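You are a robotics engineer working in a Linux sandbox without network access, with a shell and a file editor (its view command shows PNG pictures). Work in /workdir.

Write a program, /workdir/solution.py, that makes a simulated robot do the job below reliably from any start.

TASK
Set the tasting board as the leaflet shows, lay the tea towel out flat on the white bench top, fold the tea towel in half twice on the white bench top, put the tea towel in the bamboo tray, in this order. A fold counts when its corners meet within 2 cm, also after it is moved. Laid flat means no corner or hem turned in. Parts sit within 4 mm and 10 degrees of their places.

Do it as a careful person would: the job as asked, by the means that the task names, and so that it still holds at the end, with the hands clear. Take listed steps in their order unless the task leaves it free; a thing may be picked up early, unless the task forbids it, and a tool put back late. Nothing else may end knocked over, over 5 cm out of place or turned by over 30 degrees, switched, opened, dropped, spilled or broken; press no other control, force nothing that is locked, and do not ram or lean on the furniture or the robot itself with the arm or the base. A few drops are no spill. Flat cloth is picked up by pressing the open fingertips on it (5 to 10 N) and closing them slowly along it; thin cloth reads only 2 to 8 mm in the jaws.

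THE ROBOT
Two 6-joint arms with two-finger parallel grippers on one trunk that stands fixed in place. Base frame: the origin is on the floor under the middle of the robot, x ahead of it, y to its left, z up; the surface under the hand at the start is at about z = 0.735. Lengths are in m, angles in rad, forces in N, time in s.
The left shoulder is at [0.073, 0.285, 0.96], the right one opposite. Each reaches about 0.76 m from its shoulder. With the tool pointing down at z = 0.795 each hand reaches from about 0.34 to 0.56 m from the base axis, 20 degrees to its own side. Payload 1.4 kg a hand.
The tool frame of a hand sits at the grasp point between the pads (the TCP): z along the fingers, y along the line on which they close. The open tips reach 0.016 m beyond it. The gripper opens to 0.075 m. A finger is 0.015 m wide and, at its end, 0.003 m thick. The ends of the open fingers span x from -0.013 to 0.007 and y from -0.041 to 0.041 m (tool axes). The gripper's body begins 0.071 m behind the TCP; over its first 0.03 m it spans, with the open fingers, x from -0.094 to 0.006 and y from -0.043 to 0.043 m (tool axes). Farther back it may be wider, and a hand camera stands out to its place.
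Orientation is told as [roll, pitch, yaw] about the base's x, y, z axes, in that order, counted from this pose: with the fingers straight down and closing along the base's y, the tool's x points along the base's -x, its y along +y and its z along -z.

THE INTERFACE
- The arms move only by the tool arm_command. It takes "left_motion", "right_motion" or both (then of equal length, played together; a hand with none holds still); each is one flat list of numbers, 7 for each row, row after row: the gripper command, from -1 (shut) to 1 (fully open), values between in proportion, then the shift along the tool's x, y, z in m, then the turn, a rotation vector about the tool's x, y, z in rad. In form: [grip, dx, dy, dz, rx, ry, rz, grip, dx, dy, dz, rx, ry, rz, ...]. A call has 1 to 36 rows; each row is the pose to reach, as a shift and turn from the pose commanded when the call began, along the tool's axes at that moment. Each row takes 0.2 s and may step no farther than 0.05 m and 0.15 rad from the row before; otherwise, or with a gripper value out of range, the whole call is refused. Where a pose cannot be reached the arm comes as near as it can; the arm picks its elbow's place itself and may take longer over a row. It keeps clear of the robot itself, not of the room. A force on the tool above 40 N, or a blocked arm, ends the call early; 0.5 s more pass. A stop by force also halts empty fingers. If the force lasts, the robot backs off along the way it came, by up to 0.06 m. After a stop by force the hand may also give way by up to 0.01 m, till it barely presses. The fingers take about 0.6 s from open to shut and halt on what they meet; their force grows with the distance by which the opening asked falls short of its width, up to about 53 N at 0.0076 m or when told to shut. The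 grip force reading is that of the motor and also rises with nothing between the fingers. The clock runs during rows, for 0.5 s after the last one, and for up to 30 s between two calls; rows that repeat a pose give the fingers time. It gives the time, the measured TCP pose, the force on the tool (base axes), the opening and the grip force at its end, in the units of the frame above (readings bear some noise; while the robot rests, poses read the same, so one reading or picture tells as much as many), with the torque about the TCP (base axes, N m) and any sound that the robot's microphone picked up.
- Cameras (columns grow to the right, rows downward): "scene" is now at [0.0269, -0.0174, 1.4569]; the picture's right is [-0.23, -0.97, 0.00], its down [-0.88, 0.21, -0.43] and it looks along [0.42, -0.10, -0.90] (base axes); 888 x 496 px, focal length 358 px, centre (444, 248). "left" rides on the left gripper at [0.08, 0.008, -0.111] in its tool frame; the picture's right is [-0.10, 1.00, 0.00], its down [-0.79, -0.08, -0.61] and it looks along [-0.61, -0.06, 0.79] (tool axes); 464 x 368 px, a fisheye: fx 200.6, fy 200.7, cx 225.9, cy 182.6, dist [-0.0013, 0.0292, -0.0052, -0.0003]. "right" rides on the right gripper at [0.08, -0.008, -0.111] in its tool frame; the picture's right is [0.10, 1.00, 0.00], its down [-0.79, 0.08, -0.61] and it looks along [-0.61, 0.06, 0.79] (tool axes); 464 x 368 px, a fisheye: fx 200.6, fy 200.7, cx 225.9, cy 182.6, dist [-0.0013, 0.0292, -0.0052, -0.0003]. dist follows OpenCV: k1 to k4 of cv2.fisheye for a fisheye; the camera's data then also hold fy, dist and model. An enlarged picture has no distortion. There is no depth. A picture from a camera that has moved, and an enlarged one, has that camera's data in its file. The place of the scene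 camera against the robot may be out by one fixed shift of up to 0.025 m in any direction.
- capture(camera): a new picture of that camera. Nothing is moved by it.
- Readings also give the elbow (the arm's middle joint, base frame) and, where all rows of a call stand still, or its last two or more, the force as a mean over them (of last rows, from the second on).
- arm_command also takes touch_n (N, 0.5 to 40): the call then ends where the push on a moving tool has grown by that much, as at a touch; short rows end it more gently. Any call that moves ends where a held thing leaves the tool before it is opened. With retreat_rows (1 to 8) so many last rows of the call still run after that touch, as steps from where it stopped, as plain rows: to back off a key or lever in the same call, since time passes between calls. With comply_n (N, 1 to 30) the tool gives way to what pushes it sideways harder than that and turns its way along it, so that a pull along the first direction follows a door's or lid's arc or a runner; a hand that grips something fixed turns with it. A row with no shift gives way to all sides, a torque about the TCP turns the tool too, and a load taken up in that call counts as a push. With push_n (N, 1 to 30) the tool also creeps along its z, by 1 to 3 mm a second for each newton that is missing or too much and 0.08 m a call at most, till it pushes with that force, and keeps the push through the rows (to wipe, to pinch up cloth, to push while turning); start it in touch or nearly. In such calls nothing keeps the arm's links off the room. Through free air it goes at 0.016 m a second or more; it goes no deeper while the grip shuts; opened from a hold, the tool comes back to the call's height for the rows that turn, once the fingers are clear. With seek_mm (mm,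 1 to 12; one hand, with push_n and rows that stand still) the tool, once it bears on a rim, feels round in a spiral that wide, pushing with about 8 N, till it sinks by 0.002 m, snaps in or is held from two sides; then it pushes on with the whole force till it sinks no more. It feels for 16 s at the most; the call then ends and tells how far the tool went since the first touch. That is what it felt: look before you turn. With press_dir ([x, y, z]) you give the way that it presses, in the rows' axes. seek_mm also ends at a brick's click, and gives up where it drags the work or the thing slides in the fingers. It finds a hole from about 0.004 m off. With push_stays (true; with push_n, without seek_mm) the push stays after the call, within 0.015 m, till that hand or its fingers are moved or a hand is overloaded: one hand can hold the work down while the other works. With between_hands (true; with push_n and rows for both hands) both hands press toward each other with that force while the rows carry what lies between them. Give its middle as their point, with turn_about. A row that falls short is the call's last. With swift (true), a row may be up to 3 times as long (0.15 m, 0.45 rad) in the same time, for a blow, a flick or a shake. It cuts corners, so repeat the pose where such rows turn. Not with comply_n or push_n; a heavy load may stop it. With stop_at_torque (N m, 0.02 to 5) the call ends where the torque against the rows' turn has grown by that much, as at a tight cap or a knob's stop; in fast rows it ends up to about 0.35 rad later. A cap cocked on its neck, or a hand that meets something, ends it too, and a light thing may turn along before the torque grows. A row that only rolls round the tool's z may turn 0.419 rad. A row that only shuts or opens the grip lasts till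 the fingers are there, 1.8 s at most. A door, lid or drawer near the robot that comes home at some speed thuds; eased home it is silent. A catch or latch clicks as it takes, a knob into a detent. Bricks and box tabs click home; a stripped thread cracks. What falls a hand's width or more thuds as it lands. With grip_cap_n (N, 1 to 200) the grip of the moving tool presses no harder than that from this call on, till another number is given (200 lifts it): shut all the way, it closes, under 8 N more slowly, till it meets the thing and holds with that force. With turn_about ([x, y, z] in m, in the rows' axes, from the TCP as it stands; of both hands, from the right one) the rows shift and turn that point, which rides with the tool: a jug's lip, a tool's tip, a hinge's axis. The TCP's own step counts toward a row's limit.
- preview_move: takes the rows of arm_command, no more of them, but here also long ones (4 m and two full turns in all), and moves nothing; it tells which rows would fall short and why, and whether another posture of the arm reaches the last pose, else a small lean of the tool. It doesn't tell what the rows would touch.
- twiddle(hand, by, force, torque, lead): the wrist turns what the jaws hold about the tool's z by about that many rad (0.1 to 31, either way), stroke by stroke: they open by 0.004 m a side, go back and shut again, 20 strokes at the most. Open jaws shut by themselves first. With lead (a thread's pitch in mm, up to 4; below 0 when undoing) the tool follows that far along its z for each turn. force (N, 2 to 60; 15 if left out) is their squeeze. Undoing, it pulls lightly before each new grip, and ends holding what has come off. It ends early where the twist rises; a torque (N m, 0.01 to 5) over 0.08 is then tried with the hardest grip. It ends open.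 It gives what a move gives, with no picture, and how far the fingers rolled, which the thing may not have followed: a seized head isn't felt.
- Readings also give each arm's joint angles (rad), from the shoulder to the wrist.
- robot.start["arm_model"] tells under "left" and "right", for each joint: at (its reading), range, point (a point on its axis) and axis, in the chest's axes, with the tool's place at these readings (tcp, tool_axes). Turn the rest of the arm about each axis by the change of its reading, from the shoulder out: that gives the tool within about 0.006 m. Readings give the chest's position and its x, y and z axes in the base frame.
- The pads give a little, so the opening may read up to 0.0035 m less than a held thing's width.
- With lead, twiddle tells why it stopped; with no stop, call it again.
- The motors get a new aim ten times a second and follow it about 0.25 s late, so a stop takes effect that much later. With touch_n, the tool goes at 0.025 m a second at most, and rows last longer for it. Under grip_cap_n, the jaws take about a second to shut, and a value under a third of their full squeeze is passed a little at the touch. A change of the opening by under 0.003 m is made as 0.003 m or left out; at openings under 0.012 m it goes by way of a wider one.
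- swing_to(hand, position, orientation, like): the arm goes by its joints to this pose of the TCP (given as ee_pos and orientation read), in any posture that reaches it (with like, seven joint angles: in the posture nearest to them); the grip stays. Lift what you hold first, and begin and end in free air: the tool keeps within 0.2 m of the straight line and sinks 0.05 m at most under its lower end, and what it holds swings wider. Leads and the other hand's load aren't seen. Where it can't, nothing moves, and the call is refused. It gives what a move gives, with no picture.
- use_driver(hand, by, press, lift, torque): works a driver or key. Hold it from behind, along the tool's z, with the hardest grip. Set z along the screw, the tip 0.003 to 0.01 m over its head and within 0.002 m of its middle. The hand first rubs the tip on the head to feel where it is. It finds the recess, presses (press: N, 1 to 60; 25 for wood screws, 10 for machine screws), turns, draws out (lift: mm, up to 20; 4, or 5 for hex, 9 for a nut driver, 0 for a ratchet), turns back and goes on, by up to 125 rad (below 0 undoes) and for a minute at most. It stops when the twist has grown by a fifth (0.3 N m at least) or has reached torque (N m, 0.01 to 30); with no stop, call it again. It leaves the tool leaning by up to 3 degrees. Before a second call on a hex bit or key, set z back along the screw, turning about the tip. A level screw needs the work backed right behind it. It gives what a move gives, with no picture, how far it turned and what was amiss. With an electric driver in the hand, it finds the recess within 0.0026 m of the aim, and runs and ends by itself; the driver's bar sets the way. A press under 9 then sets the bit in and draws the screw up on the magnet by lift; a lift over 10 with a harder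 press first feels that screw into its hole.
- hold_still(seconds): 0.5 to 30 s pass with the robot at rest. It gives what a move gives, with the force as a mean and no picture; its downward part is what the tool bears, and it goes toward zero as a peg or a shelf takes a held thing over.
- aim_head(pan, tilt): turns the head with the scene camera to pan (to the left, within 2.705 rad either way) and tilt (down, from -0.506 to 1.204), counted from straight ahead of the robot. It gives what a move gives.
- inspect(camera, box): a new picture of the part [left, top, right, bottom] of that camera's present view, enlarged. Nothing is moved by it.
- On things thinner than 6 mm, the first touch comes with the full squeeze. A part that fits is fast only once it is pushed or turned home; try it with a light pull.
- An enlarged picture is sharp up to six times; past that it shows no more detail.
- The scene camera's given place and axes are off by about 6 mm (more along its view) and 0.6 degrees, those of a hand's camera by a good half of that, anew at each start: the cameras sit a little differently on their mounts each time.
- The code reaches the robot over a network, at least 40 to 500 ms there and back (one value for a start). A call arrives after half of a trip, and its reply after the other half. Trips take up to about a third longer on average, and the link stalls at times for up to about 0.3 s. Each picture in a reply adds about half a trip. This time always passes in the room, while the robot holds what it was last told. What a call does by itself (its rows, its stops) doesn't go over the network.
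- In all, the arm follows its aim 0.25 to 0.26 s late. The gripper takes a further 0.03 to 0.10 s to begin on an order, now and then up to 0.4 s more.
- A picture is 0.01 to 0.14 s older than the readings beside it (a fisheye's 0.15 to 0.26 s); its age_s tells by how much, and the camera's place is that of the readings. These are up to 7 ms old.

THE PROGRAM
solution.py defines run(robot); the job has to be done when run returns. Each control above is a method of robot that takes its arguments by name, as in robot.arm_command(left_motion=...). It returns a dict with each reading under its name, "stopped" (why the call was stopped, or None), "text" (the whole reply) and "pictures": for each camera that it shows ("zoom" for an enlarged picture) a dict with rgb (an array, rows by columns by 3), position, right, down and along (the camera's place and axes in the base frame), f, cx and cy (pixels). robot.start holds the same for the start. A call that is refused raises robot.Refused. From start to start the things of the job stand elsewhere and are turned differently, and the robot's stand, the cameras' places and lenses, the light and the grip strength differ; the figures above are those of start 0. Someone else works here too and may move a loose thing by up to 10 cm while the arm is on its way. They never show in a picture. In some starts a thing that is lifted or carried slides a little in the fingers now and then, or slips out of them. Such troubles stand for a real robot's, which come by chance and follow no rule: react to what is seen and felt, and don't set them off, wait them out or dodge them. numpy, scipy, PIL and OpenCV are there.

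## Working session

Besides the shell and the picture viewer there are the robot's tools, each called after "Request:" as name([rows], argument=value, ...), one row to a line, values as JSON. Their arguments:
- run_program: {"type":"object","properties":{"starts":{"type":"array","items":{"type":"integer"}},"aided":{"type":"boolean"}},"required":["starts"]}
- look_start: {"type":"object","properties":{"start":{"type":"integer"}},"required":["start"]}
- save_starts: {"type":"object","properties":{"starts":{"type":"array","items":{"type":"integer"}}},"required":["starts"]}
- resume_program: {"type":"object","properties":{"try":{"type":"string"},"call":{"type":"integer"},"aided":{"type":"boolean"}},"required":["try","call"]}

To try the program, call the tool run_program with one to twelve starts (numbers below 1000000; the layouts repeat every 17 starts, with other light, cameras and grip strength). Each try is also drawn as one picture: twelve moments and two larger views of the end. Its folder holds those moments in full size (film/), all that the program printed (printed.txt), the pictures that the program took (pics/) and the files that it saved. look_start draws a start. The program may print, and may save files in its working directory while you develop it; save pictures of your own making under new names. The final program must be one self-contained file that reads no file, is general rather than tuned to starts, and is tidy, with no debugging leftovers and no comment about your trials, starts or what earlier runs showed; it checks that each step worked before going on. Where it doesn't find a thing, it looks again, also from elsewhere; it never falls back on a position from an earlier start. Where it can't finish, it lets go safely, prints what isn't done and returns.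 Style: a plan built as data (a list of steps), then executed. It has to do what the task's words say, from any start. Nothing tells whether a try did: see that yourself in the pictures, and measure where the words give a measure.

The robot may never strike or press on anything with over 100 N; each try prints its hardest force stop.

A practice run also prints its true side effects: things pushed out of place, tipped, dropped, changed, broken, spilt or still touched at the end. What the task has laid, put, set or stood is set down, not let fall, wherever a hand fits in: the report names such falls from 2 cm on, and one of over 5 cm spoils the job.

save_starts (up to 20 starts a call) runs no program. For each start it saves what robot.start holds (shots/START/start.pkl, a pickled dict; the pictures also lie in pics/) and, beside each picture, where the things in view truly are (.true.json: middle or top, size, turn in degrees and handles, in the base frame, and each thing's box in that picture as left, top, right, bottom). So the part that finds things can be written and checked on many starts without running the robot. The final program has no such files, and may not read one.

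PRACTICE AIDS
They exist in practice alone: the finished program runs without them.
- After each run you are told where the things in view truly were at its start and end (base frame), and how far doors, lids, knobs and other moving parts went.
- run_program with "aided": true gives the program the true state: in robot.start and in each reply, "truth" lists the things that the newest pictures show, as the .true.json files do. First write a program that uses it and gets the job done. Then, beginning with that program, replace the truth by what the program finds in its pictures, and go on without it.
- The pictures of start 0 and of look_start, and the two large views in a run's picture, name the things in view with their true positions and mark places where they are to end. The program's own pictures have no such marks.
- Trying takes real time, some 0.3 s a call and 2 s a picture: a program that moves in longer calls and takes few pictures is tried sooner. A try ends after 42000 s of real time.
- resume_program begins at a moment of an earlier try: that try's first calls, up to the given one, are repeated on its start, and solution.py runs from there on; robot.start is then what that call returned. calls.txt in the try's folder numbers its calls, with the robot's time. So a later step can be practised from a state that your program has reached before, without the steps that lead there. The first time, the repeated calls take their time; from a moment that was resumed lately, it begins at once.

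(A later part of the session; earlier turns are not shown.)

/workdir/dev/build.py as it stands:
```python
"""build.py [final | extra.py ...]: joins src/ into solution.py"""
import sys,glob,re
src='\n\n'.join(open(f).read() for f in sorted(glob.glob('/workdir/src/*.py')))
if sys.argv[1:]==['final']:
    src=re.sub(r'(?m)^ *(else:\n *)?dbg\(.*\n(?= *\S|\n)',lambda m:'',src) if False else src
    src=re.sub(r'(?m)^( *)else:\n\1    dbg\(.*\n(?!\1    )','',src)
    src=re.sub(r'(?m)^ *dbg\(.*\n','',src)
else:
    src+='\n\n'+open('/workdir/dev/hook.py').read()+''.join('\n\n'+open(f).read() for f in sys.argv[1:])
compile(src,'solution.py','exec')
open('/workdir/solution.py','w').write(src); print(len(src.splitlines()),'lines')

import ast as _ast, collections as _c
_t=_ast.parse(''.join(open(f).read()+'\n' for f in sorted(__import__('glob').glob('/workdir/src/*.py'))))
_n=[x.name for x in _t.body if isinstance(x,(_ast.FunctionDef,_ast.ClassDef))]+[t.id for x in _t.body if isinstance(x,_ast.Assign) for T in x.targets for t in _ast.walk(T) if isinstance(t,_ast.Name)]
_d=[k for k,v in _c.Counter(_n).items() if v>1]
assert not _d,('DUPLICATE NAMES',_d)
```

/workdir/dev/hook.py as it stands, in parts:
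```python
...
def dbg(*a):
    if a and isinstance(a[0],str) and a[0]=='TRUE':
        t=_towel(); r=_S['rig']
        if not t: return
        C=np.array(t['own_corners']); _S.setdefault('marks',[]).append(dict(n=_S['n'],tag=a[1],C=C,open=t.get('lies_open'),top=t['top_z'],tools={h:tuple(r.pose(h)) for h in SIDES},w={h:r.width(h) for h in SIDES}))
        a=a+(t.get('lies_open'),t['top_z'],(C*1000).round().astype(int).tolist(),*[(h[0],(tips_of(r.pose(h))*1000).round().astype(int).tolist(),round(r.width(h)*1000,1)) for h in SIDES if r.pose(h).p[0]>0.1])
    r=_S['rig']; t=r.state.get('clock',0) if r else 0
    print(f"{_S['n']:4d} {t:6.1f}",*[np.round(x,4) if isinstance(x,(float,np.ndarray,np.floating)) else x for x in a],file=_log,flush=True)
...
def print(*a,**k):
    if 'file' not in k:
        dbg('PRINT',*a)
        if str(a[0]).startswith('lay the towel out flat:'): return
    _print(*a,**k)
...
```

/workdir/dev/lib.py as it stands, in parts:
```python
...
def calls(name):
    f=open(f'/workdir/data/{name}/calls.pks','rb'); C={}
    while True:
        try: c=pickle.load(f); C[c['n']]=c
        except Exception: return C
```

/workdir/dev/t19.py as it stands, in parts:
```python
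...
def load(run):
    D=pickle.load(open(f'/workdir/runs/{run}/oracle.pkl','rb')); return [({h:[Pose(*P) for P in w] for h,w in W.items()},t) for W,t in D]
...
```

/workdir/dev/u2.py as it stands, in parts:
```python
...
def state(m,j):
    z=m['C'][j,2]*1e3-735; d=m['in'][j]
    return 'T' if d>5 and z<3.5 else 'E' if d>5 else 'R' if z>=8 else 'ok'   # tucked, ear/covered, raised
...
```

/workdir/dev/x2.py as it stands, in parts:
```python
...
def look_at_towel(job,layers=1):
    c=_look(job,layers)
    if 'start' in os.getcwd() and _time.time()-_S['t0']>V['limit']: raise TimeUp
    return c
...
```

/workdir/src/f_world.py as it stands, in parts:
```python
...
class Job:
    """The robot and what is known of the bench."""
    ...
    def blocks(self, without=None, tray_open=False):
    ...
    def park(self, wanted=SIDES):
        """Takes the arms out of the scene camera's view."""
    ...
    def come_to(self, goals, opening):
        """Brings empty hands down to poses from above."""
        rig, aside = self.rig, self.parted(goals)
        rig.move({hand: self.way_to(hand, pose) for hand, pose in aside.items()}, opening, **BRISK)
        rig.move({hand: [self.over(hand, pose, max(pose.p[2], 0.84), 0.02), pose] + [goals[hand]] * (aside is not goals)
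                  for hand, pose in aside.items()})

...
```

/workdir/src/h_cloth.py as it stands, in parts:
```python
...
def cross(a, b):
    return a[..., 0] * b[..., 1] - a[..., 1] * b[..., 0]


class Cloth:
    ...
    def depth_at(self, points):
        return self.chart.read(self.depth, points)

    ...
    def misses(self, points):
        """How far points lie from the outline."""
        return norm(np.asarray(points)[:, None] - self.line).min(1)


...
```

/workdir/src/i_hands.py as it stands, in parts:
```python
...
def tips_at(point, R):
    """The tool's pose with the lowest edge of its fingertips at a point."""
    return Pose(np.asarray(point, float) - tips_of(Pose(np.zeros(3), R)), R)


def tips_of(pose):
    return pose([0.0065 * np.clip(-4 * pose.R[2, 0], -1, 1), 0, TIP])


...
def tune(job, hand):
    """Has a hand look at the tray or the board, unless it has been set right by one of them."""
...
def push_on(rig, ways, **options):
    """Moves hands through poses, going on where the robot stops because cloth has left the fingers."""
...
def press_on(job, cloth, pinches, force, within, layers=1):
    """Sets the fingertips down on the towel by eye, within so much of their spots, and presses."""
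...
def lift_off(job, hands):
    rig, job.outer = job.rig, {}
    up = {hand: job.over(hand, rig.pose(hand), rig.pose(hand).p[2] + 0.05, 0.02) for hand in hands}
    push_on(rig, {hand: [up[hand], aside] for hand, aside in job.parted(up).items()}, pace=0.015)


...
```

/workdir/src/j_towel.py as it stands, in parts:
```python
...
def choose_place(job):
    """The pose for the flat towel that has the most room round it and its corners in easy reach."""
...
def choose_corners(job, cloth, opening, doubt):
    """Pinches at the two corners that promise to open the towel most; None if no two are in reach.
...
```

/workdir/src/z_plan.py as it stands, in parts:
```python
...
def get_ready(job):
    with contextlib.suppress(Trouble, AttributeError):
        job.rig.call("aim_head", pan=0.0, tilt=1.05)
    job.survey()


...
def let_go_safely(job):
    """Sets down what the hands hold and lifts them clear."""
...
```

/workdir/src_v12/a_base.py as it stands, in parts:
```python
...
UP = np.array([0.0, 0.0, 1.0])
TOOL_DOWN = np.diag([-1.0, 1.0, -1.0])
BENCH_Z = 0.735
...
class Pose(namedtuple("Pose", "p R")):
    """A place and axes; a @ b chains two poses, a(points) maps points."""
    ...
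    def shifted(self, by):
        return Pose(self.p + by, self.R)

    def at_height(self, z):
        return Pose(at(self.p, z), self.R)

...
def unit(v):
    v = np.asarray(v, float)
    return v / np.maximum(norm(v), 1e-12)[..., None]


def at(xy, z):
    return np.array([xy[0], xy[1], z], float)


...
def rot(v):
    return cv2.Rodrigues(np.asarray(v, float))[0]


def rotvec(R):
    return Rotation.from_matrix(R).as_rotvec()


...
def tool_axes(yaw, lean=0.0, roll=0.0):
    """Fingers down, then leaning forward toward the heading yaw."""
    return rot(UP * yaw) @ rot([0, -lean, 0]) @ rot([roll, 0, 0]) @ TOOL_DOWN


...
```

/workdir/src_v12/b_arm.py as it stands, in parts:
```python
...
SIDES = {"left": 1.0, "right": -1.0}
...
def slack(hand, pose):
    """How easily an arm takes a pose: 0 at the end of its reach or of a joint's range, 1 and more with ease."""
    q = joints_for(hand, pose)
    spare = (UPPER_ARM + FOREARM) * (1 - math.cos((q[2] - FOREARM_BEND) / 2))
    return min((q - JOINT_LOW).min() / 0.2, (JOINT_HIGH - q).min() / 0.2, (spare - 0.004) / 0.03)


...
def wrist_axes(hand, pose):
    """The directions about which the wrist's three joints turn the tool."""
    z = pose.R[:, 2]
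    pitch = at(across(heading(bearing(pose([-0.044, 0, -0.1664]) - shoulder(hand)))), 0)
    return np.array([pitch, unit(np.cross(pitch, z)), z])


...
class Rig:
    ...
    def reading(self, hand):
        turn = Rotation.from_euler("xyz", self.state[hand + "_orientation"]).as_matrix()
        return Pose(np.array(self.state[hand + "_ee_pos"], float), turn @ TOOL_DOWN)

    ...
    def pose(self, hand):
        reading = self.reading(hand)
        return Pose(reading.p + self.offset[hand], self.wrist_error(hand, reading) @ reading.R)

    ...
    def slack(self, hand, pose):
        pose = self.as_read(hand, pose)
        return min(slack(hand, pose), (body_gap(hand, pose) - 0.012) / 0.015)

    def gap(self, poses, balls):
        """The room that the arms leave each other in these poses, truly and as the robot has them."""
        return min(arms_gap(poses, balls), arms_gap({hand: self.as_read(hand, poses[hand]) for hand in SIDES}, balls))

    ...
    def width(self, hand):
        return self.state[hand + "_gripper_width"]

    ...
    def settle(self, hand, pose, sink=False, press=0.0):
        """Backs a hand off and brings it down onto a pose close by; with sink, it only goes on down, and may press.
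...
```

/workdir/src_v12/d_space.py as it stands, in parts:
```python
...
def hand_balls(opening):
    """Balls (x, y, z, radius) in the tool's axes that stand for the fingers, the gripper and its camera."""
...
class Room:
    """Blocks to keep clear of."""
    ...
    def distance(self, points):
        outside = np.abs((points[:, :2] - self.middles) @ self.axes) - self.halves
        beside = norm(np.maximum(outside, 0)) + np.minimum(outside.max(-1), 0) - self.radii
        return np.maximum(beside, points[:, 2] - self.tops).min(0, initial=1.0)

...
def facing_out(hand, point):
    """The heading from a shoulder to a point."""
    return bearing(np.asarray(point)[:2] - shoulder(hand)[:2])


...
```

```bash
cd /workdir/dev; cat > u8.py <<'E'
from lib import *
for d in sorted(glob.glob('/workdir/runs/'+sys.argv[1]+'*')):
    try: M=pickle.load(open(d+'/marks.pkl','rb')); C=calls(d.split('/')[-1])
    except Exception: continue
    ns=np.array(list(C))
    for h in SIDES:
        T=[]
        for m in M:
            if m['tag']!='pressed' or m['tools'][h][0][2]>0.78: continue
            st=C[ns[ns<=m['n']].max()]['st']; r=Pose(np.array(st[h+'_ee_pos']),Rotation.from_euler('xyz',st[h+'_orientation']).as_matrix()@TOOL_DOWN)
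            T.append(np.linalg.solve(wrist_axes(h,r).T,rotvec(m['tools'][h][1]@r.R.T)))
        if len(T)>9:
            T=np.array(T)*1e3; I=np.linspace(0,len(T)-1,12).astype(int)
            print(d[-3:],h[0],'j4',*T[I,0].round().astype(int),'| j5',*T[I,1].round().astype(int),'| step',np.median(np.abs(np.diff(T,axis=0)),0).round())
E
python3 u8.py 064; sed -n 1,92p ../src/b_arm.py
```

```text
238 l j4 10 22 16 29 28 29 16 18 85 31 23 25 | j5 -30 -51 -32 17 -35 -33 -32 -50 -37 -35 -44 -62 | step [12. 11.  9.]
238 r j4 -23 9 -33 -17 -55 -48 -46 -33 -37 -56 -11 43 | j5 -25 -25 8 19 -9 5 6 -6 -14 -6 2 28 | step [12. 10.  8.]
239 l j4 34 44 46 74 48 54 58 73 84 58 50 41 | j5 5 22 10 -29 -8 3 -19 3 0 -46 -5 -5 | step [ 6.  7. 11.]
239 r j4 25 51 18 28 36 66 64 73 65 51 52 40 | j5 -29 10 17 16 17 -10 -13 -5 -13 -41 -1 2 | step [ 6.  4. 10.]
240 l j4 -79 -57 -39 -48 -41 -50 -47 -27 -91 -57 -41 -57 | j5 -13 -19 -1 18 2 -9 -5 -24 1 -6 -10 -17 | step [ 5.  7. 13.]
240 r j4 -67 -69 -47 -39 -63 -45 -53 -58 -21 -49 -64 -60 | j5 -31 6 11 12 32 36 41 47 22 1 -6 4 | step [ 6.  6. 10.]
241 l j4 -36 0 -10 32 -21 10 -1 23 20 -9 -11 -9 | j5 11 -10 -2 22 -2 37 15 -43 -27 8 -2 4 | step [11.  7.  5.]
241 r j4 -32 -40 -18 -16 -22 -1 10 -4 6 15 -15 12 | j5 -58 -49 -40 -31 -22 -35 -35 -36 8 -14 -22 -36 | step [ 8.  8. 15.]
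242 l j4 -58 -81 -61 -23 -32 -50 -31 -25 -36 -9 -35 -42 | j5 -16 -10 -4 -15 -59 -62 -38 -35 -47 -3 -19 -33 | step [ 7.  6. 13.]
242 r j4 -96 -84 -193 -77 -10 28 -65 -68 -63 -76 -60 -72 | j5 -47 -43 7 -37 -35 -52 -29 -33 -19 -38 15 -23 | step [ 8.  8. 16.]
243 l j4 -10 18 9 -9 -3 1 2 16 -29 -48 0 16 | j5 -9 -23 -18 -24 -29 -14 -36 -18 -89 10 -36 -19 | step [ 8.  8. 13.]
243 r j4 57 79 70 65 45 66 62 111 92 67 78 68 | j5 -31 44 -10 -3 -39 -65 -67 1 -21 11 -14 -2 | step [13. 12. 11.]
244 l j4 -7 0 -5 22 9 74 38 47 16 5 22 36 | j5 0 22 -1 -10 -12 20 -18 -52 5 18 -13 23 | step [11. 10. 10.]
244 r j4 8 3 16 9 20 25 19 3 44 16 8 24 | j5 4 45 45 62 43 17 15 27 -4 -10 15 56 | step [ 7. 10.  9.]
245 l j4 -5 8 8 -3 -3 0 31 -7 1 1 -1 13 | j5 -10 -13 6 1 29 -2 -2 8 -14 -7 -1 6 | step [ 7.  6. 10.]
245 r j4 -30 -43 -25 -41 -39 -39 -54 -40 -44 -31 -43 -28 | j5 -9 12 42 53 34 44 43 66 12 29 37 59 | step [ 5.  7. 10.]
247 l j4 -81 17 -73 -63 -50 -52 6 -59 -48 -58 -51 -68 | j5 13 2 -15 -42 -6 -7 26 -3 4 -18 64 4 | step [ 8.  7. 10.]
247 r j4 44 41 9 37 60 33 31 44 52 34 33 40 | j5 -19 18 2 34 25 25 34 28 33 49 46 46 | step [ 5.  6. 11.]
248 l j4 4 36 39 61 34 4 37 51 48 62 39 51 | j5 -11 -9 -31 -31 -42 21 -14 -16 -27 -12 -20 -9 | step [8. 7. 9.]
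248 r j4 -89 -79 -84 -70 -50 -59 -92 -98 -105 -107 -59 -83 | j5 -35 10 4 -8 7 -3 -33 -45 -52 -51 -22 -20 | step [ 4.  5. 12.]
249 l j4 -70 -22 -51 -62 -42 -43 -54 -4 -48 -34 -18 -60 | j5 16 11 -7 -28 -18 -1 -2 25 1 14 0 -8 | step [ 7.  8. 11.]
249 r j4 -5 -3 -22 -24 -1 -4 1 -10 -7 2 2 -14 | j5 41 69 48 49 55 34 49 52 48 52 41 8 | step [8. 9. 8.]
# ---------------------------------------------------------------- the arms

SIDES = {"left": 1.0, "right": -1.0}
OTHER = {"left": "right", "right": "left"}
JOINT_LOW = np.array([-2.583, -1.536, 0.035, -1.536, 0.035, -2.059])
JOINT_HIGH = np.array([3.019, 2.059, 3.054, 1.536, 3.107, 2.059])
JOINT_STIFFNESS = np.array([80.0, 80.0, 80.0, 10.0, 10.0, 10.0])
JOINT_DRAG = np.array([0.004, 0.013, 0.011, 0.007, 0.006, 0.006])  # how far friction holds a joint back
UPPER_ARM, FOREARM, FOREARM_BEND = 0.264, math.hypot(0.06, 0.245), math.atan2(0.06, 0.245)
FULL_OPENING, TIP = 0.075, 0.016
FALLS_SHORT = re.compile(r"(left|right) hand out of reach.*?row (\d+).*?short by ([\d.]+) m(?: and ([\d.]+) rad)?")
# Balls (x, y, z, radius) in the tool's axes that the robot keeps off its own body.
HULL = np.array([[0.083, 0, -0.135, 0.019], [-0.011, 0.039, -0.045, 0.03], [-0.011, -0.039, -0.045, 0.03],
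                 [-0.07, 0.017, -0.079, 0.05], [-0.07, -0.017, -0.079, 0.05], [-0.044, 0, -0.168, 0.059]])


def shoulder(hand):
    return np.array([0.06, 0.3 * SIDES[hand], 0.96])


def joints_for(hand, pose):
    """The elbow-up joint angles for a pose of the tool; out of reach, those of the stretched arm."""
    side, x, z = SIDES[hand], pose.R[:, 0], pose.R[:, 2]
    wrist = pose.p - 0.1664 * z - 0.044 * x - shoulder(hand)
    swing = bearing(wrist)
    c, s = math.cos(swing), math.sin(swing)
    pitch = math.atan2(z[0] * c + z[1] * s, z[2]) % (2 * math.pi)
    out = wrist[0] * c + wrist[1] * s - 0.074 * math.sin(pitch) - 0.02
    up = wrist[2] - 0.074 * math.cos(pitch)
    cosine = (out * out + up * up - UPPER_ARM ** 2 - FOREARM ** 2) / (2 * UPPER_ARM * FOREARM)
    bend = math.acos(min(max(cosine, -1), 1))
    lift = math.atan2(out, up) - math.atan2(FOREARM * math.sin(bend), UPPER_ARM + FOREARM * math.cos(bend))
    elbow = bend + FOREARM_BEND
    axis = np.array([c * math.cos(pitch), s * math.cos(pitch), -math.sin(pitch)])
    return np.array([-side * swing, lift, elbow, wrap(pitch - lift - elbow),
                     math.acos(min(max(side * (z[0] * s - z[1] * c), -1), 1)),
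                     side * math.atan2(axis @ pose.R[:, 1], axis @ x)])


def slack(hand, pose):
    """How easily an arm takes a pose: 0 at the end of its reach or of a joint's range, 1 and more with ease."""
    q = joints_for(hand, pose)
    spare = (UPPER_ARM + FOREARM) * (1 - math.cos((q[2] - FOREARM_BEND) / 2))
    return min((q - JOINT_LOW).min() / 0.2, (JOINT_HIGH - q).min() / 0.2, (spare - 0.004) / 0.03)


def body_gap(hand, pose):
    """How far a hand is from where the robot would stop it short of its base or the arm's mount."""
    points = pose(HULL[:, :3])
    outside = np.abs(points - [0, 0, 0.5]) - [0.16, 0.43, 0.372]
    base = norm(np.maximum(outside, 0)) + np.minimum(outside.max(-1), 0)
    mount = np.hypot(norm((points - shoulder(hand))[:, :2]), np.maximum(points[:, 2] - 1.0, 0)) - 0.059
    return (np.minimum(base, mount) - HULL[:, 3]).min()


def arm_at(hand, q):
    """The tool's pose, the joints' places and the joints' axes at these angles."""
    s = SIDES[hand]
    points = np.array([[0.06, 0.3 * s, 0.92], [0.08, 0.3 * s, 0.96], [0.08, 0.3 * s, 1.224], [0.02, 0.3 * s, 1.469],
                       [0.02, 0.3 * s, 1.543], [0.02, 0.3 * s, 1.543], [0.064, 0.1336 * s, 1.543]])
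    axes = np.array([[0, 0, -s], [0, 1, 0], [0, 1, 0], [0, 1, 0], [-s, 0, 0], [0, 1, 0]])
    R = np.array([[1, 0, 0], [0, 0, -s], [0, s, 0]])
    for j in range(6):
        turn = rot(axes[j] * q[j])
        points[j + 1:] = (points[j + 1:] - points[j]) @ turn.T + points[j]
        axes[j + 1:] = axes[j + 1:] @ turn.T
        R = turn @ R
    return Pose(points[6], R), points[:6], axes


def wrist_axes(hand, pose):
    """The directions about which the wrist's three joints turn the tool."""
    z = pose.R[:, 2]
    pitch = at(across(heading(bearing(pose([-0.044, 0, -0.1664]) - shoulder(hand)))), 0)
    return np.array([pitch, unit(np.cross(pitch, z)), z])


def wind_up(hand, q, force):
    """The joints' extra lead that makes the tool press with this force."""
    tool, points, axes = arm_at(hand, q)
    return np.cross(axes, tool.p - points) @ force / JOINT_STIFFNESS


def rows_between(a, b, pace, turn):
    return max(1, math.ceil(norm(b.p - a.p) / pace), math.ceil(norm(rotvec(a.R.T @ b.R)) / turn))


class Stopped(Trouble):
    """The robot ended a move early."""


class Rig:
```

```bash
cd /workdir; cat src/f_world.py
```

```text
# ---------------------------------------------------------------- what is where

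BRISK = {"pace": 0.044, "turn": 0.135}
OPEN_HAND = hand_balls(0.05)
PATIENCE = 12000.0  # seconds after which the towel is not laid out anew


def parked(hand):
    return Pose(np.array([0.06, 0.56 * SIDES[hand], 0.97]), tool_axes(1.5 * SIDES[hand]))


def part_blocks(part):
    pose, kind = upright(part.pose.p, part.pose.yaw), part.kind
    base = pose.p[2]
    if kind is LID:
        return [Block(pose, np.zeros(2), kind.radius, base + 0.013), Block(pose, np.zeros(2), 0.007, base + kind.height)]
    blocks = [Block(pose, np.zeros(2), kind.radius, base + kind.height)]
    if kind is POT:
        blocks.append(Block(pose, np.array([0.048, 0.0]), 0.005, base + 0.045))
    return blocks


class Job:
    """The robot and what is known of the bench."""

    def __init__(self, robot):
        self.rig = Rig(robot)
        self.scene = self.board_view = None  # the last pictures of the whole bench and of the board
        self.bench = self.board = self.leaflet = self.tray = None
        self.placed = {}  # by seat name: the part's pose in the board's axes
        self.loose, self.cloth_blocks = [], []
        self.held = {}  # by hand: the part in it, posed in the tool's axes
        self.tuned = set()  # the hands whose cameras have been set against their fingers
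        self.offsets = {}  # by hand: its offset as set by the board or the tray, and at each good pinch since then
        self.failed = []  # ways of taking hold that came to nothing
        self.misses = dict.fromkeys(SIDES, 0)  # by hand: how many pinches in a row it has missed
        self.outer = {}  # by hand that holds the towel's edge: the side of the outer finger along the tool's y
        self.place = None  # where the towel is laid out; x points away from the robot
        self.folds = []  # for each fold, the way from the loose edges to its crease
        self.creases = []  # the ways to edges that are likely creases, each with the towel's area up to which that holds
        self.lays = 0  # how often the towel has been lifted to open it
        self.setbacks = 0  # how many of these lays in a row came to nothing
        self.mended = {}  # by the number of a flaw in the towel: how large it was at the last try to mend it
        self.turned_over = False  # whether it lies as it was turned over, with its far hem turned in
        self.chance = np.random.default_rng(0)

    def has_time(self):
        return self.rig.state["clock"] < PATIENCE

    def blocks(self, without=None, tray_open=False):
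        blocks = [*ROBOT_BLOCKS, Block(self.board, BOARD_HALF, 0.0, BOARD_Z)]
        if self.leaflet:
            blocks.append(self.leaflet)
        if self.tray and tray_open:
            wall = upright([TRAY_HALF[0] - 0.004, 0, 0])
            blocks += [Block(self.tray @ upright([0, 0, 0], side * np.pi / 2) @ wall, np.array([0.004, TRAY_HALF[1]]), 0.0,
                             TRAY_RIM_Z) for side in range(4)]
        elif self.tray:
            blocks.append(Block(self.tray, TRAY_HALF, 0.0, TRAY_RIM_Z))
        return blocks + [block for part in self.on_board() + self.loose if part is not without
                         for block in part_blocks(part)]

    def on_board(self):
        return [Part(seat.kind, self.board @ self.placed[seat.name]) for seat in SEATS if seat.name in self.placed]

    def in_open(self, point, margin):
        """Whether a point is on the bench, and neither on nor behind the leaflet."""
        behind = self.leaflet and beyond_edge(self.leaflet.pose @ upright([0.3, 0, 0]),
                                              self.leaflet.half + [0.31, 0.1], point) < 0
        return beyond_edge(self.bench, BENCH_HALF, point) < -margin and not behind

    def over(self, hand, pose, z, least=0.05):
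        """A pose at a height over another, drawn in till it is in reach and clear of the leaflet."""
        pose = drawn_in(self.rig, hand, pose.at_height(z), least)
        for _ in range(24 if self.leaflet else 0):
            if Room([self.leaflet]).gap(pose, OPEN_HAND) > 0.02:
                break
            pose = pose.shifted(-0.005 * at(heading(facing_out(hand, pose.p)), 0))
        return pose

    def round_to(self, hand, a, b):
        """The way of an empty hand between two poses well over the bench."""
        return [self.over(hand, pose, pose.p[2], 0.0) for pose in way_round(self.rig, hand, a, b)]

    def rising(self, hand):
        """The way that lifts an empty hand well over the things on the bench."""
        pose = self.rig.pose(hand)
        return [self.over(hand, pose, z) for z in (0.83, 0.9) if z > pose.p[2] + 0.015] or [pose]

    def park(self, wanted=SIDES):
        """Takes the arms out of the scene camera's view."""
        rig = self.rig
        hands = [hand for hand in wanted if norm(rig.pose(hand).p - parked(hand).p) > 0.05]
        for hand in [hand for hand in hands if hand not in self.held and rig.opening[hand] < 0.001]:
            rig.grip([hand], 0.036)
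        for hand in [hand for hand in hands if not rig.elbow_up(hand)]:
            rig.swing(hand, parked(hand))
            hands.remove(hand)
        ways = {hand: self.rising(hand) for hand in hands}
        if ways:
            rig.move({hand: way + self.round_to(hand, way[-1], parked(hand)) for hand, way in ways.items()}, **BRISK)
        for hand in [hand for hand in wanted if hand in rig.unsure]:
            rig.swing(hand, parked(hand))

    def way_to(self, hand, pose):
        """The way of an empty hand to well over a pose."""
        up = self.rising(hand)
        return up + self.round_to(hand, up[-1], self.over(hand, pose, max(pose.p[2], 0.9), 0.3))

    def parted(self, poses):
        """Poses of the hands, moved aside toward their shoulders as far as it takes for them to rise and turn freely."""
        balls, room = hand_balls(0.04), Room(self.blocks())
        for _ in range(15 if len(poses) > 1 else 0):
            if self.rig.gap(poses, balls) > 0.05:
                break
            steps = {hand: pose.shifted(0.01 * at(unit((shoulder(hand) - pose.p)[:2] + [0.25, 0]), 0))
                     for hand, pose in poses.items()}
            poses = {hand: step if room.gap(step, balls) > 0.015 and self.rig.slack(hand, step) > 0.02 else poses[hand]
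                     for hand, step in steps.items()}
        return poses

    def come_to(self, goals, opening):
        """Brings empty hands down to poses from above."""
        rig, aside = self.rig, self.parted(goals)
        rig.move({hand: self.way_to(hand, pose) for hand, pose in aside.items()}, opening, **BRISK)
        rig.move({hand: [self.over(hand, pose, max(pose.p[2], 0.84), 0.02), pose] + [goals[hand]] * (aside is not goals)
                  for hand, pose in aside.items()})

    def survey(self):
        """Looks the bench over with the arms out of the way; gives the picture."""
        rig = self.rig
        self.park()
        view = self.scene = rig.look("scene")
        if self.tray is None:
            tray, score = find_tray(view, WORK_MIDDLE, 0.75, [])
            self.tray = levelled(tray, BENCH_Z) if score > 0.75 else None
        board, close = board_in_scene(rig, view, self.tray)
        if self.board is None:
            rig.shift_camera("scene", [view, close], UP * (BOARD_Z - board.p[2]))
            board = board.at_height(BOARD_Z)
            self.bench = find_bench(view, robot_mask(rig, view))
            self.placed = {seat.name: seat.place for seat in seats_filled(close, board)}
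        else:
            board = Pose(close.on_level(close.project(board.p), BOARD_Z), board.R)
        self.board, self.board_view = levelled(board, BOARD_Z), close
        self.leaflet = find_leaflet(view, self.bench, self.board) or self.leaflet
        others = [block for block in (Block(self.board, BOARD_HALF, 0.0, BOARD_Z), self.leaflet) if block]
        tray, score = find_tray(view, WORK_MIDDLE, 0.75, others)
        if score > 0.55:
            self.tray = levelled(tray, BENCH_Z)
        self.cloth_blocks = self.heap_blocks(view)
        self.loose = self.loose_parts(view) if len(self.placed) < len(SEATS) else []
        dbg("survey", self.board.p, np.degrees(self.board.yaw), list(self.placed), *[(p.kind.name, p.pose.p.round(3).tolist()) for p in self.loose])
        return view

    def heap_blocks(self, view):
        """Posts that stand for the crumpled towel."""
        chart = Chart(WORK_MIDDLE, 0.6, 0.005, BENCH_Z + 0.01)
        cloth = (chart.draw(view, is_cloth(view)) > 0.5) & (beyond_edge(self.bench, BENCH_HALF, chart.points) < -0.02)
        depth = ndimage.distance_transform_edt(opened(cloth, 1))[::4, ::4] * chart.cell
        return [Block(upright(point), np.zeros(2), 0.011, BENCH_Z + min(0.02 + inset, 0.055))
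                for point, inset in zip(chart.points[::4, ::4][depth > 0], depth[depth > 0])]

    def loose_parts(self, view):
        parts = []
        for kind in (POT, LID, CUP):
            for spot in spots_of(kind, view, WORK_MIDDLE, 0.75):
                taken = any(norm(spot - part.pose.p[:2]) < 0.033 for part in self.on_board() + parts)
                if taken or not self.in_open(spot, 0.005):
                    continue
                base = BOARD_Z - 0.002 if beyond_edge(self.board, BOARD_HALF, spot) < 0 else BENCH_Z
                middle = view.on_level(view.project(at(spot, BENCH_Z + 0.7 * kind.height)), base + 0.7 * kind.height)
                close = self.rig.zoom("scene", view, middle + 0.065 * np.concatenate([np.eye(3), -np.eye(3)]))
                fit = fit_part(kind.edges, close, upright(at(middle, base)), [0.005, 0.005, 0.0005], 0.01)
                if fit.share > 0.5:
                    pose = spout_turn(close, fit.pose, np.arange(-3.1, 3.2, 0.1)) if kind is POT else fit.pose
                    parts.append(Part(kind, levelled(pose, base)))
                else:
                    dbg("not a", kind.name, spot, fit.share)
        return parts

    def hand_view(self, hand):
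        """A picture by a hand's camera, whose place is set against the fingertips at the first chance."""
        rig = self.rig
        view = rig.look(hand)
        if hand not in self.tuned and hand not in self.held and rig.width(hand) > 0.03:
            tool = rig.pose(hand)
            fit = fit_pose([view], lambda eye, reach: finger_edges(rig.width(hand)), tool,
                           [0.004, 0.004, 0.004, 0, 0, 0], [0.006, 0.004, 0.002, 0.001])
            dbg("fingers", hand, tool.inverse()(fit.pose.p), fit.share)
            if fit.share > 0.7:
                rig.shift_camera(hand, [view], tool.p - fit.pose.p)
                self.tuned.add(hand)
        return view

    def finger_mask(self, hand, view):
        tool = self.rig.pose(hand)
        return view.covered([tool(cloud) for cloud in finger_clouds(self.rig.width(hand))], 2).astype(np.float32)

    def sight_board(self, hand, view, parts=()):
        """Sets a hand right by the board as its camera sees it; True if the board is not where it was."""
        hidden = np.maximum(not_board(view), view.covered([part.pose(part.kind.body) for part in parts], 3))
        seen = sight_slab(view, self.board, BOARD_HALF, board_edges, hidden)
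        moved = norm(seen.p - self.board.p) > 0.035 or abs(wrap(seen.yaw - self.board.yaw)) > 0.17
        if moved:
            self.board = levelled(seen, BOARD_Z)
        self.rig.register(hand, [view], seen, self.board)
        self.offsets[hand] = [self.rig.offset[hand]]
        return moved

    def sight_tray(self, hand, view):
        """Sets a hand right by the tray as its camera sees it."""
        rim = self.tray.at_height(TRAY_RIM_Z)
        seen = sight_slab(view, rim, TRAY_HALF, tray_edges, not_board(view))
        if norm(seen.p - rim.p) > 0.04:
            raise Trouble("the tray isn't where it was")
        self.rig.register(hand, [view], seen, rim)
        self.offsets[hand] = [self.rig.offset[hand]]

    def stray(self, hand):
        """How far a hand's offset is from its usual one."""
        return self.rig.offset[hand] - np.median(self.offsets[hand], 0)


def sight_slab(view, guess, half, edges, hidden):
    """The pose of the board or the tray in a picture by a hand's camera."""
    def fitted(start, reaches):
        return fit_pose([view], edges, start, [0.012, 0.012, 0.008, 0.04, 0.04, 0.08],
                        [*reaches, 0.006, 0.003, 0.002, 0.001], [hidden])

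    fit = fitted(guess, [])
    if fit.share < 0.75:
        chart = Chart(guess.p, 0.27, 0.004, guess.p[2])
        rough, _ = find_slab(chart, wood_evidence(view, chart), half, guess.yaw + np.arange(-0.6, 0.61, 0.06))
        fit = max(fit, *(fitted(start, reaches) for start in (guess, rough) for reaches in ([0.012], [0.02, 0.012])),
                  key=lambda f: f.share)
    dbg("slab seen", (fit.pose.p - guess.p) * 1e3, np.degrees(rotvec(fit.pose.R @ guess.R.T)), fit.share)
    if fit.share < 0.5:
        raise Trouble("the hand's camera doesn't show the board or the tray clearly")
    return fit.pose
```

```bash
cd /workdir; cp -r src src_v13; cd dev; cat > x9.py <<'E'
def main(robot):
    job=Job(robot); rig=job.rig; get_ready(job); R=[]
    for h in SIDES: tune(job,h)
    cloth=look_at_towel(job); job.place=choose_place(job); room=Room(job.blocks())
    def rec(h,tag,x):
        R.append(dict(h=h,tag=tag,x=x,pose=tuple(rig.pose(h)),read=tuple(rig.reading(h)),w=rig.width(h),F=rig.state[h+'_contact_force'],M=rig.state[h+'_moment']))
    def probe(h,tag):
        P=rig.pose(h); ax=unit(np.cross(P.R[:,1],UP)); T=tips_of(P); rec(h,tag,None)
        for a in (.08,.04,0,-.04,-.08,-.04,0,.04,.08,-.08,0):
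            push_on(rig,{h:[tips_at(at(T,tips_of(rig.pose(h))[2]),rot(ax*a)@P.R)]},turn=0.04,press=8.0); rec(h,tag,a)
        for F in (3,8,16,22,8):
            push_on(rig,{h:[tips_at(at(T,tips_of(rig.pose(h))[2]),P.R)]*2},turn=0.04,press=F); rec(h,tag+'F',F)
    try:
        for h in SIDES:
            spots=[np.array([x,y*SIDES[h]]) for x in (0.33,0.37,0.41) for y in (0.03,0.07,0.11,0.15)]
            s=max(spots,key=lambda p:min(room.distance(at(p,BENCH_Z)[None]).min(),cloth.misses([p])[0]*(cloth.depth_at(p)<0.0005)))
            for k,(dy,lean) in enumerate(((0,0.1),(-0.6*SIDES[h],0.6))):
                try:
                    tool=tips_at(at(s,BENCH_Z),tool_axes(facing_out(h,s)+dy,lean))
                    if rig.slack(h,tool)<0.05 or room.gap(tool,hand_balls(0.05))<0.005: continue
                    job.come_to({h:tool.shifted(0.03*UP)},0.043); rig.settle(h,tool.shifted(0.008*UP)); rig.settle(h,rig.pose(h).at_height(tool.p[2]-0.004),sink=True,press=8.0)
                    probe(h,f'bench{k}'); lift_off(job,[h])
                except Trouble as x: dbg('X',x); let_go_safely(job)
            job.park([h])
        pinches=choose_corners(job,cloth,0.043,0)
        if pinches:
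            press_on(job,cloth,pinches,8.0,0.005)
            for h in SIDES: probe(h,'cloth')
            lift_off(job,SIDES)
    finally: _pickle.dump(R,open('rock.pkl','wb'))
E
python3 build.py x9.py
```

```text
3010 lines
```

Request:
run_program(starts=[241,238,243,247,244,249], aided=true)

```text
start 241: the program ran to its end; ended at 203 s after 161 calls; force stops 0; side effects: none; picture: runs/065_start241/film.png
truly, at the start (base frame, m): tasting board middle [0.556, -0.256, 0.743], turned -97.0 degrees; clay teapot middle [0.399, -0.103, 0.759], turned -90.0 degrees; teapot lid middle [0.383, -0.39, 0.748], turned -79.0 degrees; tasting cup middle [0.397, -0.281, 0.752], turned -70.0 degrees; tasting cup middle [0.313, -0.231, 0.752], turned -104.0 degrees; tasting cup middle [0.338, -0.504, 0.752], turned 117.0 degrees; tea towel middle [0.555, 0.071, 0.749], its own corners [[0.573, 0.199, 0.736], [0.509, 0.095, 0.736], [0.577, -0.025, 0.736], [0.617, 0.094, 0.736]], 35% lying open; white bench top top [0.62, 0.04, 0.735], turned -90.0 degrees; bamboo tray top [0.46, 0.375, 0.739], turned -90.0 degrees; bamboo tray middle [0.46, 0.375, 0.746], turned -90.0 degrees; dosing cup middle [0.47, -0.8, 0.754], turned -90.0 degrees
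truly, at the end (base frame, m): tasting board middle [0.556, -0.256, 0.743], turned -97.0 degrees; clay teapot middle [0.399, -0.103, 0.759], turned -90.0 degrees; teapot lid middle [0.383, -0.39, 0.748], turned -79.0 degrees; tasting cup middle [0.397, -0.281, 0.752], turned -70.0 degrees; tasting cup middle [0.313, -0.231, 0.752], turned -104.0 degrees; tasting cup middle [0.338, -0.504, 0.752], turned 117.0 degrees; tea towel middle [0.557, 0.07, 0.747], its own corners [[0.568, 0.203, 0.736], [0.508, 0.096, 0.736], [0.579, -0.031, 0.736], [0.634, 0.09, 0.736]], 38% lying open; white bench top top [0.62, 0.04, 0.735], turned -90.0 degrees; bamboo tray top [0.46, 0.375, 0.739], turned -90.0 degrees; bamboo tray middle [0.46, 0.375, 0.746], turned -90.0 degrees; leaflet middle [0.802, -0.309, 0.868], turned -94.0 degrees
real 270 clock 203.2 calls 160

start 238: the program ran to its end; ended at 204 s after 156 calls; force stops 0; side effects: none; picture: runs/065_start238/film.png
truly, at the start (base frame, m): tasting board middle [0.426, -0.411, 0.743], turned -80.0 degrees; clay teapot middle [0.303, -0.228, 0.759], turned -94.0 degrees; teapot lid middle [0.256, -0.652, 0.748], turned 47.0 degrees; tasting cup middle [0.224, -0.519, 0.752], turned -142.0 degrees; tasting cup middle [0.268, -0.352, 0.752], turned -75.0 degrees; tasting cup middle [0.375, -0.608, 0.752], turned 158.0 degrees; tea towel middle [0.457, -0.099, 0.75], its own corners [[0.465, 0.023, 0.736], [0.414, -0.08, 0.736], [0.498, -0.199, 0.736], [0.527, -0.047, 0.736]], 32% lying open; white bench top top [0.52, -0.11, 0.735], turned -90.0 degrees; bamboo tray top [0.36, 0.225, 0.739], turned -90.0 degrees; bamboo tray middle [0.36, 0.225, 0.746], turned -90.0 degrees
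truly, at the end (base frame, m): tasting board middle [0.426, -0.411, 0.743], turned -80.0 degrees; clay teapot middle [0.303, -0.228, 0.759], turned -94.0 degrees; teapot lid middle [0.256, -0.652, 0.748], turned 47.0 degrees; tasting cup middle [0.224, -0.519, 0.752], turned -142.0 degrees; tasting cup middle [0.268, -0.352, 0.752], turned -75.0 degrees; tasting cup middle [0.375, -0.608, 0.752], turned 158.0 degrees; tea towel middle [0.458, -0.1, 0.749], its own corners [[0.465, 0.024, 0.736], [0.414, -0.08, 0.736], [0.494, -0.208, 0.736], [0.55, -0.057, 0.736]], 34% lying open; white bench top top [0.52, -0.11, 0.735], turned -90.0 degrees; bamboo tray top [0.36, 0.225, 0.739], turned -90.0 degrees; leaflet middle [0.71, -0.391, 0.868], turned -101.0 degrees; bamboo tray middle [0.36, 0.225, 0.746], turned -90.0 degrees
real 328 clock 203.6 calls 154

start 243: the program ran to its end; ended at 231 s after 175 calls; force stops 0; side effects: none; picture: runs/065_start243/film.png
truly, at the start (base frame, m): tasting board middle [0.454, -0.219, 0.743], turned -92.0 degrees; clay teapot middle [0.318, -0.077, 0.759], turned 92.0 degrees; teapot lid middle [0.326, -0.301, 0.748], turned -109.0 degrees; tasting cup middle [0.21, -0.14, 0.752], turned -38.0 degrees; tasting cup middle [0.381, -0.417, 0.752], turned 83.0 degrees; tasting cup middle [0.228, -0.303, 0.752], turned -11.0 degrees; tea towel middle [0.467, 0.081, 0.751], its own corners [[0.465, 0.196, 0.736], [0.42, 0.104, 0.736], [0.512, -0.022, 0.736], [0.537, 0.136, 0.736]], 30% lying open; white bench top top [0.52, 0.09, 0.735], turned -90.0 degrees; bamboo tray top [0.36, 0.425, 0.739], turned -90.0 degrees; leaflet middle [0.699, -0.237, 0.868], turned -90.0 degrees; bamboo tray middle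 [0.36, 0.425, 0.746], turned -90.0 degrees
truly, at the end (base frame, m): tasting board middle [0.454, -0.219, 0.743], turned -92.0 degrees; clay teapot middle [0.318, -0.077, 0.759], turned 92.0 degrees; teapot lid middle [0.326, -0.301, 0.748], turned -109.0 degrees; tasting cup middle [0.21, -0.14, 0.752], turned -38.0 degrees; tasting cup middle [0.381, -0.417, 0.752], turned 83.0 degrees; tasting cup middle [0.228, -0.303, 0.752], turned -11.0 degrees; tea towel middle [0.468, 0.082, 0.751], its own corners [[0.465, 0.196, 0.736], [0.42, 0.104, 0.736], [0.522, -0.024, 0.736], [0.536, 0.139, 0.736]], 30% lying open; white bench top top [0.52, 0.09, 0.735], turned -90.0 degrees; leaflet middle [0.699, -0.237, 0.868], turned -90.0 degrees; bamboo tray middle [0.36, 0.425, 0.746], turned -90.0 degrees
real 316 clock 231.3 calls 174

start 247: the program ran to its end; ended at 214 s after 172 calls; force stops 0; side effects: none; picture: runs/065_start247/film.png
truly, at the start (base frame, m): tasting board middle [0.511, -0.416, 0.743], turned -90.0 degrees; clay teapot middle [0.342, -0.342, 0.759], turned 160.0 degrees; teapot lid middle [0.354, -0.444, 0.748], turned -91.0 degrees; tasting cup middle [0.337, -0.575, 0.752], turned -89.0 degrees; tasting cup middle [0.309, -0.197, 0.752], turned 34.0 degrees; tasting cup middle [0.272, -0.455, 0.752], turned -127.0 degrees; tea towel middle [0.492, -0.01, 0.75], its own corners [[0.468, 0.111, 0.736], [0.445, 0.009, 0.736], [0.549, -0.079, 0.736], [0.535, 0.061, 0.736]], 31% lying open; white bench top top [0.57, -0.06, 0.735], turned -90.0 degrees; bamboo tray top [0.41, 0.275, 0.739], turned -90.0 degrees; bamboo tray middle [0.41, 0.275, 0.746], turned -90.0 degrees
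truly, at the end (base frame, m): tasting board middle [0.511, -0.416, 0.743], turned -90.0 degrees; clay teapot middle [0.342, -0.342, 0.759], turned 160.0 degrees; tasting cup middle [0.337, -0.575, 0.752], turned -89.0 degrees; tasting cup middle [0.309, -0.197, 0.752], turned 34.0 degrees; tasting cup middle [0.272, -0.455, 0.752], turned -127.0 degrees; tea towel middle [0.49, -0.009, 0.748], its own corners [[0.465, 0.116, 0.736], [0.44, 0.006, 0.736], [0.552, -0.086, 0.736], [0.535, 0.061, 0.736]], 32% lying open; white bench top top [0.57, -0.06, 0.735], turned -90.0 degrees; bamboo tray top [0.41, 0.275, 0.739], turned -90.0 degrees; bamboo tray middle [0.41, 0.275, 0.746], turned -90.0 degrees; leaflet middle [0.751, -0.299, 0.868], turned -80.0 degrees
real 330 clock 213.6 calls 171

start 244: the program ran to its end; ended at 227 s after 174 calls; force stops 0; side effects: none; picture: runs/065_start244/film.png
truly, at the start (base frame, m): tasting board middle [0.563, -0.323, 0.743], turned -97.0 degrees; clay teapot middle [0.423, -0.266, 0.759], turned -94.0 degrees; teapot lid middle [0.359, -0.389, 0.748], turned -101.0 degrees; tasting cup middle [0.399, -0.083, 0.752], turned -21.0 degrees; tasting cup middle [0.474, -0.497, 0.752], turned 151.0 degrees; tasting cup middle [0.323, -0.502, 0.752], turned -160.0 degrees; tea towel middle [0.54, -0.087, 0.751], its own corners [[0.554, 0.031, 0.736], [0.495, -0.063, 0.736], [0.579, -0.19, 0.736], [0.593, -0.04, 0.736]], 31% lying open; white bench top top [0.62, -0.06, 0.735], turned -90.0 degrees; bamboo tray top [0.46, 0.275, 0.739], turned -90.0 degrees; bamboo tray middle [0.46, 0.275, 0.746], turned -90.0 degrees
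truly, at the end (base frame, m): tasting board middle [0.563, -0.323, 0.743], turned -97.0 degrees; clay teapot middle [0.423, -0.266, 0.759], turned -94.0 degrees; teapot lid middle [0.359, -0.389, 0.748], turned -101.0 degrees; tasting cup middle [0.399, -0.083, 0.752], turned -21.0 degrees; tea towel middle [0.544, -0.086, 0.747], its own corners [[0.558, 0.042, 0.736], [0.499, -0.062, 0.736], [0.579, -0.197, 0.736], [0.594, -0.039, 0.736]], 32% lying open; white bench top top [0.62, -0.06, 0.735], turned -90.0 degrees; leaflet middle [0.784, -0.361, 0.868], turned -88.0 degrees; bamboo tray middle [0.46, 0.275, 0.746], turned -90.0 degrees
real 333 clock 226.5 calls 171

start 249: the program ran to its end; ended at 212 s after 171 calls; force stops 0; side effects: none; picture: runs/065_start249/film.png
truly, at the start (base frame, m): tasting board middle [0.561, -0.282, 0.743], turned 75.0 degrees; clay teapot middle [0.396, -0.295, 0.759], turned -88.0 degrees; teapot lid middle [0.477, -0.469, 0.748], turned -117.0 degrees; tasting cup middle [0.311, -0.306, 0.752], turned 6.0 degrees; tasting cup middle [0.36, -0.142, 0.752], turned 50.0 degrees; tasting cup middle [0.314, -0.404, 0.752], turned 152.0 degrees; tea towel middle [0.496, 0.007, 0.751], its own corners [[0.495, 0.127, 0.736], [0.472, 0.019, 0.736], [0.547, -0.096, 0.736], [0.538, 0.072, 0.736]], 30% lying open; white bench top top [0.62, -0.01, 0.735], turned -90.0 degrees; bamboo tray top [0.46, 0.325, 0.739], turned -90.0 degrees; bamboo tray middle [0.46, 0.325, 0.746], turned -90.0 degrees
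truly, at the end (base frame, m): tasting board middle [0.561, -0.282, 0.743], turned 75.0 degrees; clay teapot middle [0.396, -0.295, 0.759], turned -88.0 degrees; tasting cup middle [0.311, -0.306, 0.752], turned 6.0 degrees; tasting cup middle [0.36, -0.142, 0.752], turned 50.0 degrees; tea towel middle [0.493, 0.009, 0.748], its own corners [[0.459, 0.142, 0.739], [0.469, 0.02, 0.736], [0.549, -0.097, 0.736], [0.538, 0.072, 0.736]], 30% lying open; white bench top top [0.62, -0.01, 0.735], turned -90.0 degrees; bamboo tray top [0.46, 0.325, 0.739], turned -90.0 degrees; bamboo tray middle [0.46, 0.325, 0.746], turned -90.0 degrees; leaflet middle [0.84, -0.305, 0.868], turned -88.0 degrees
real 288 clock 211.7 calls 168
```

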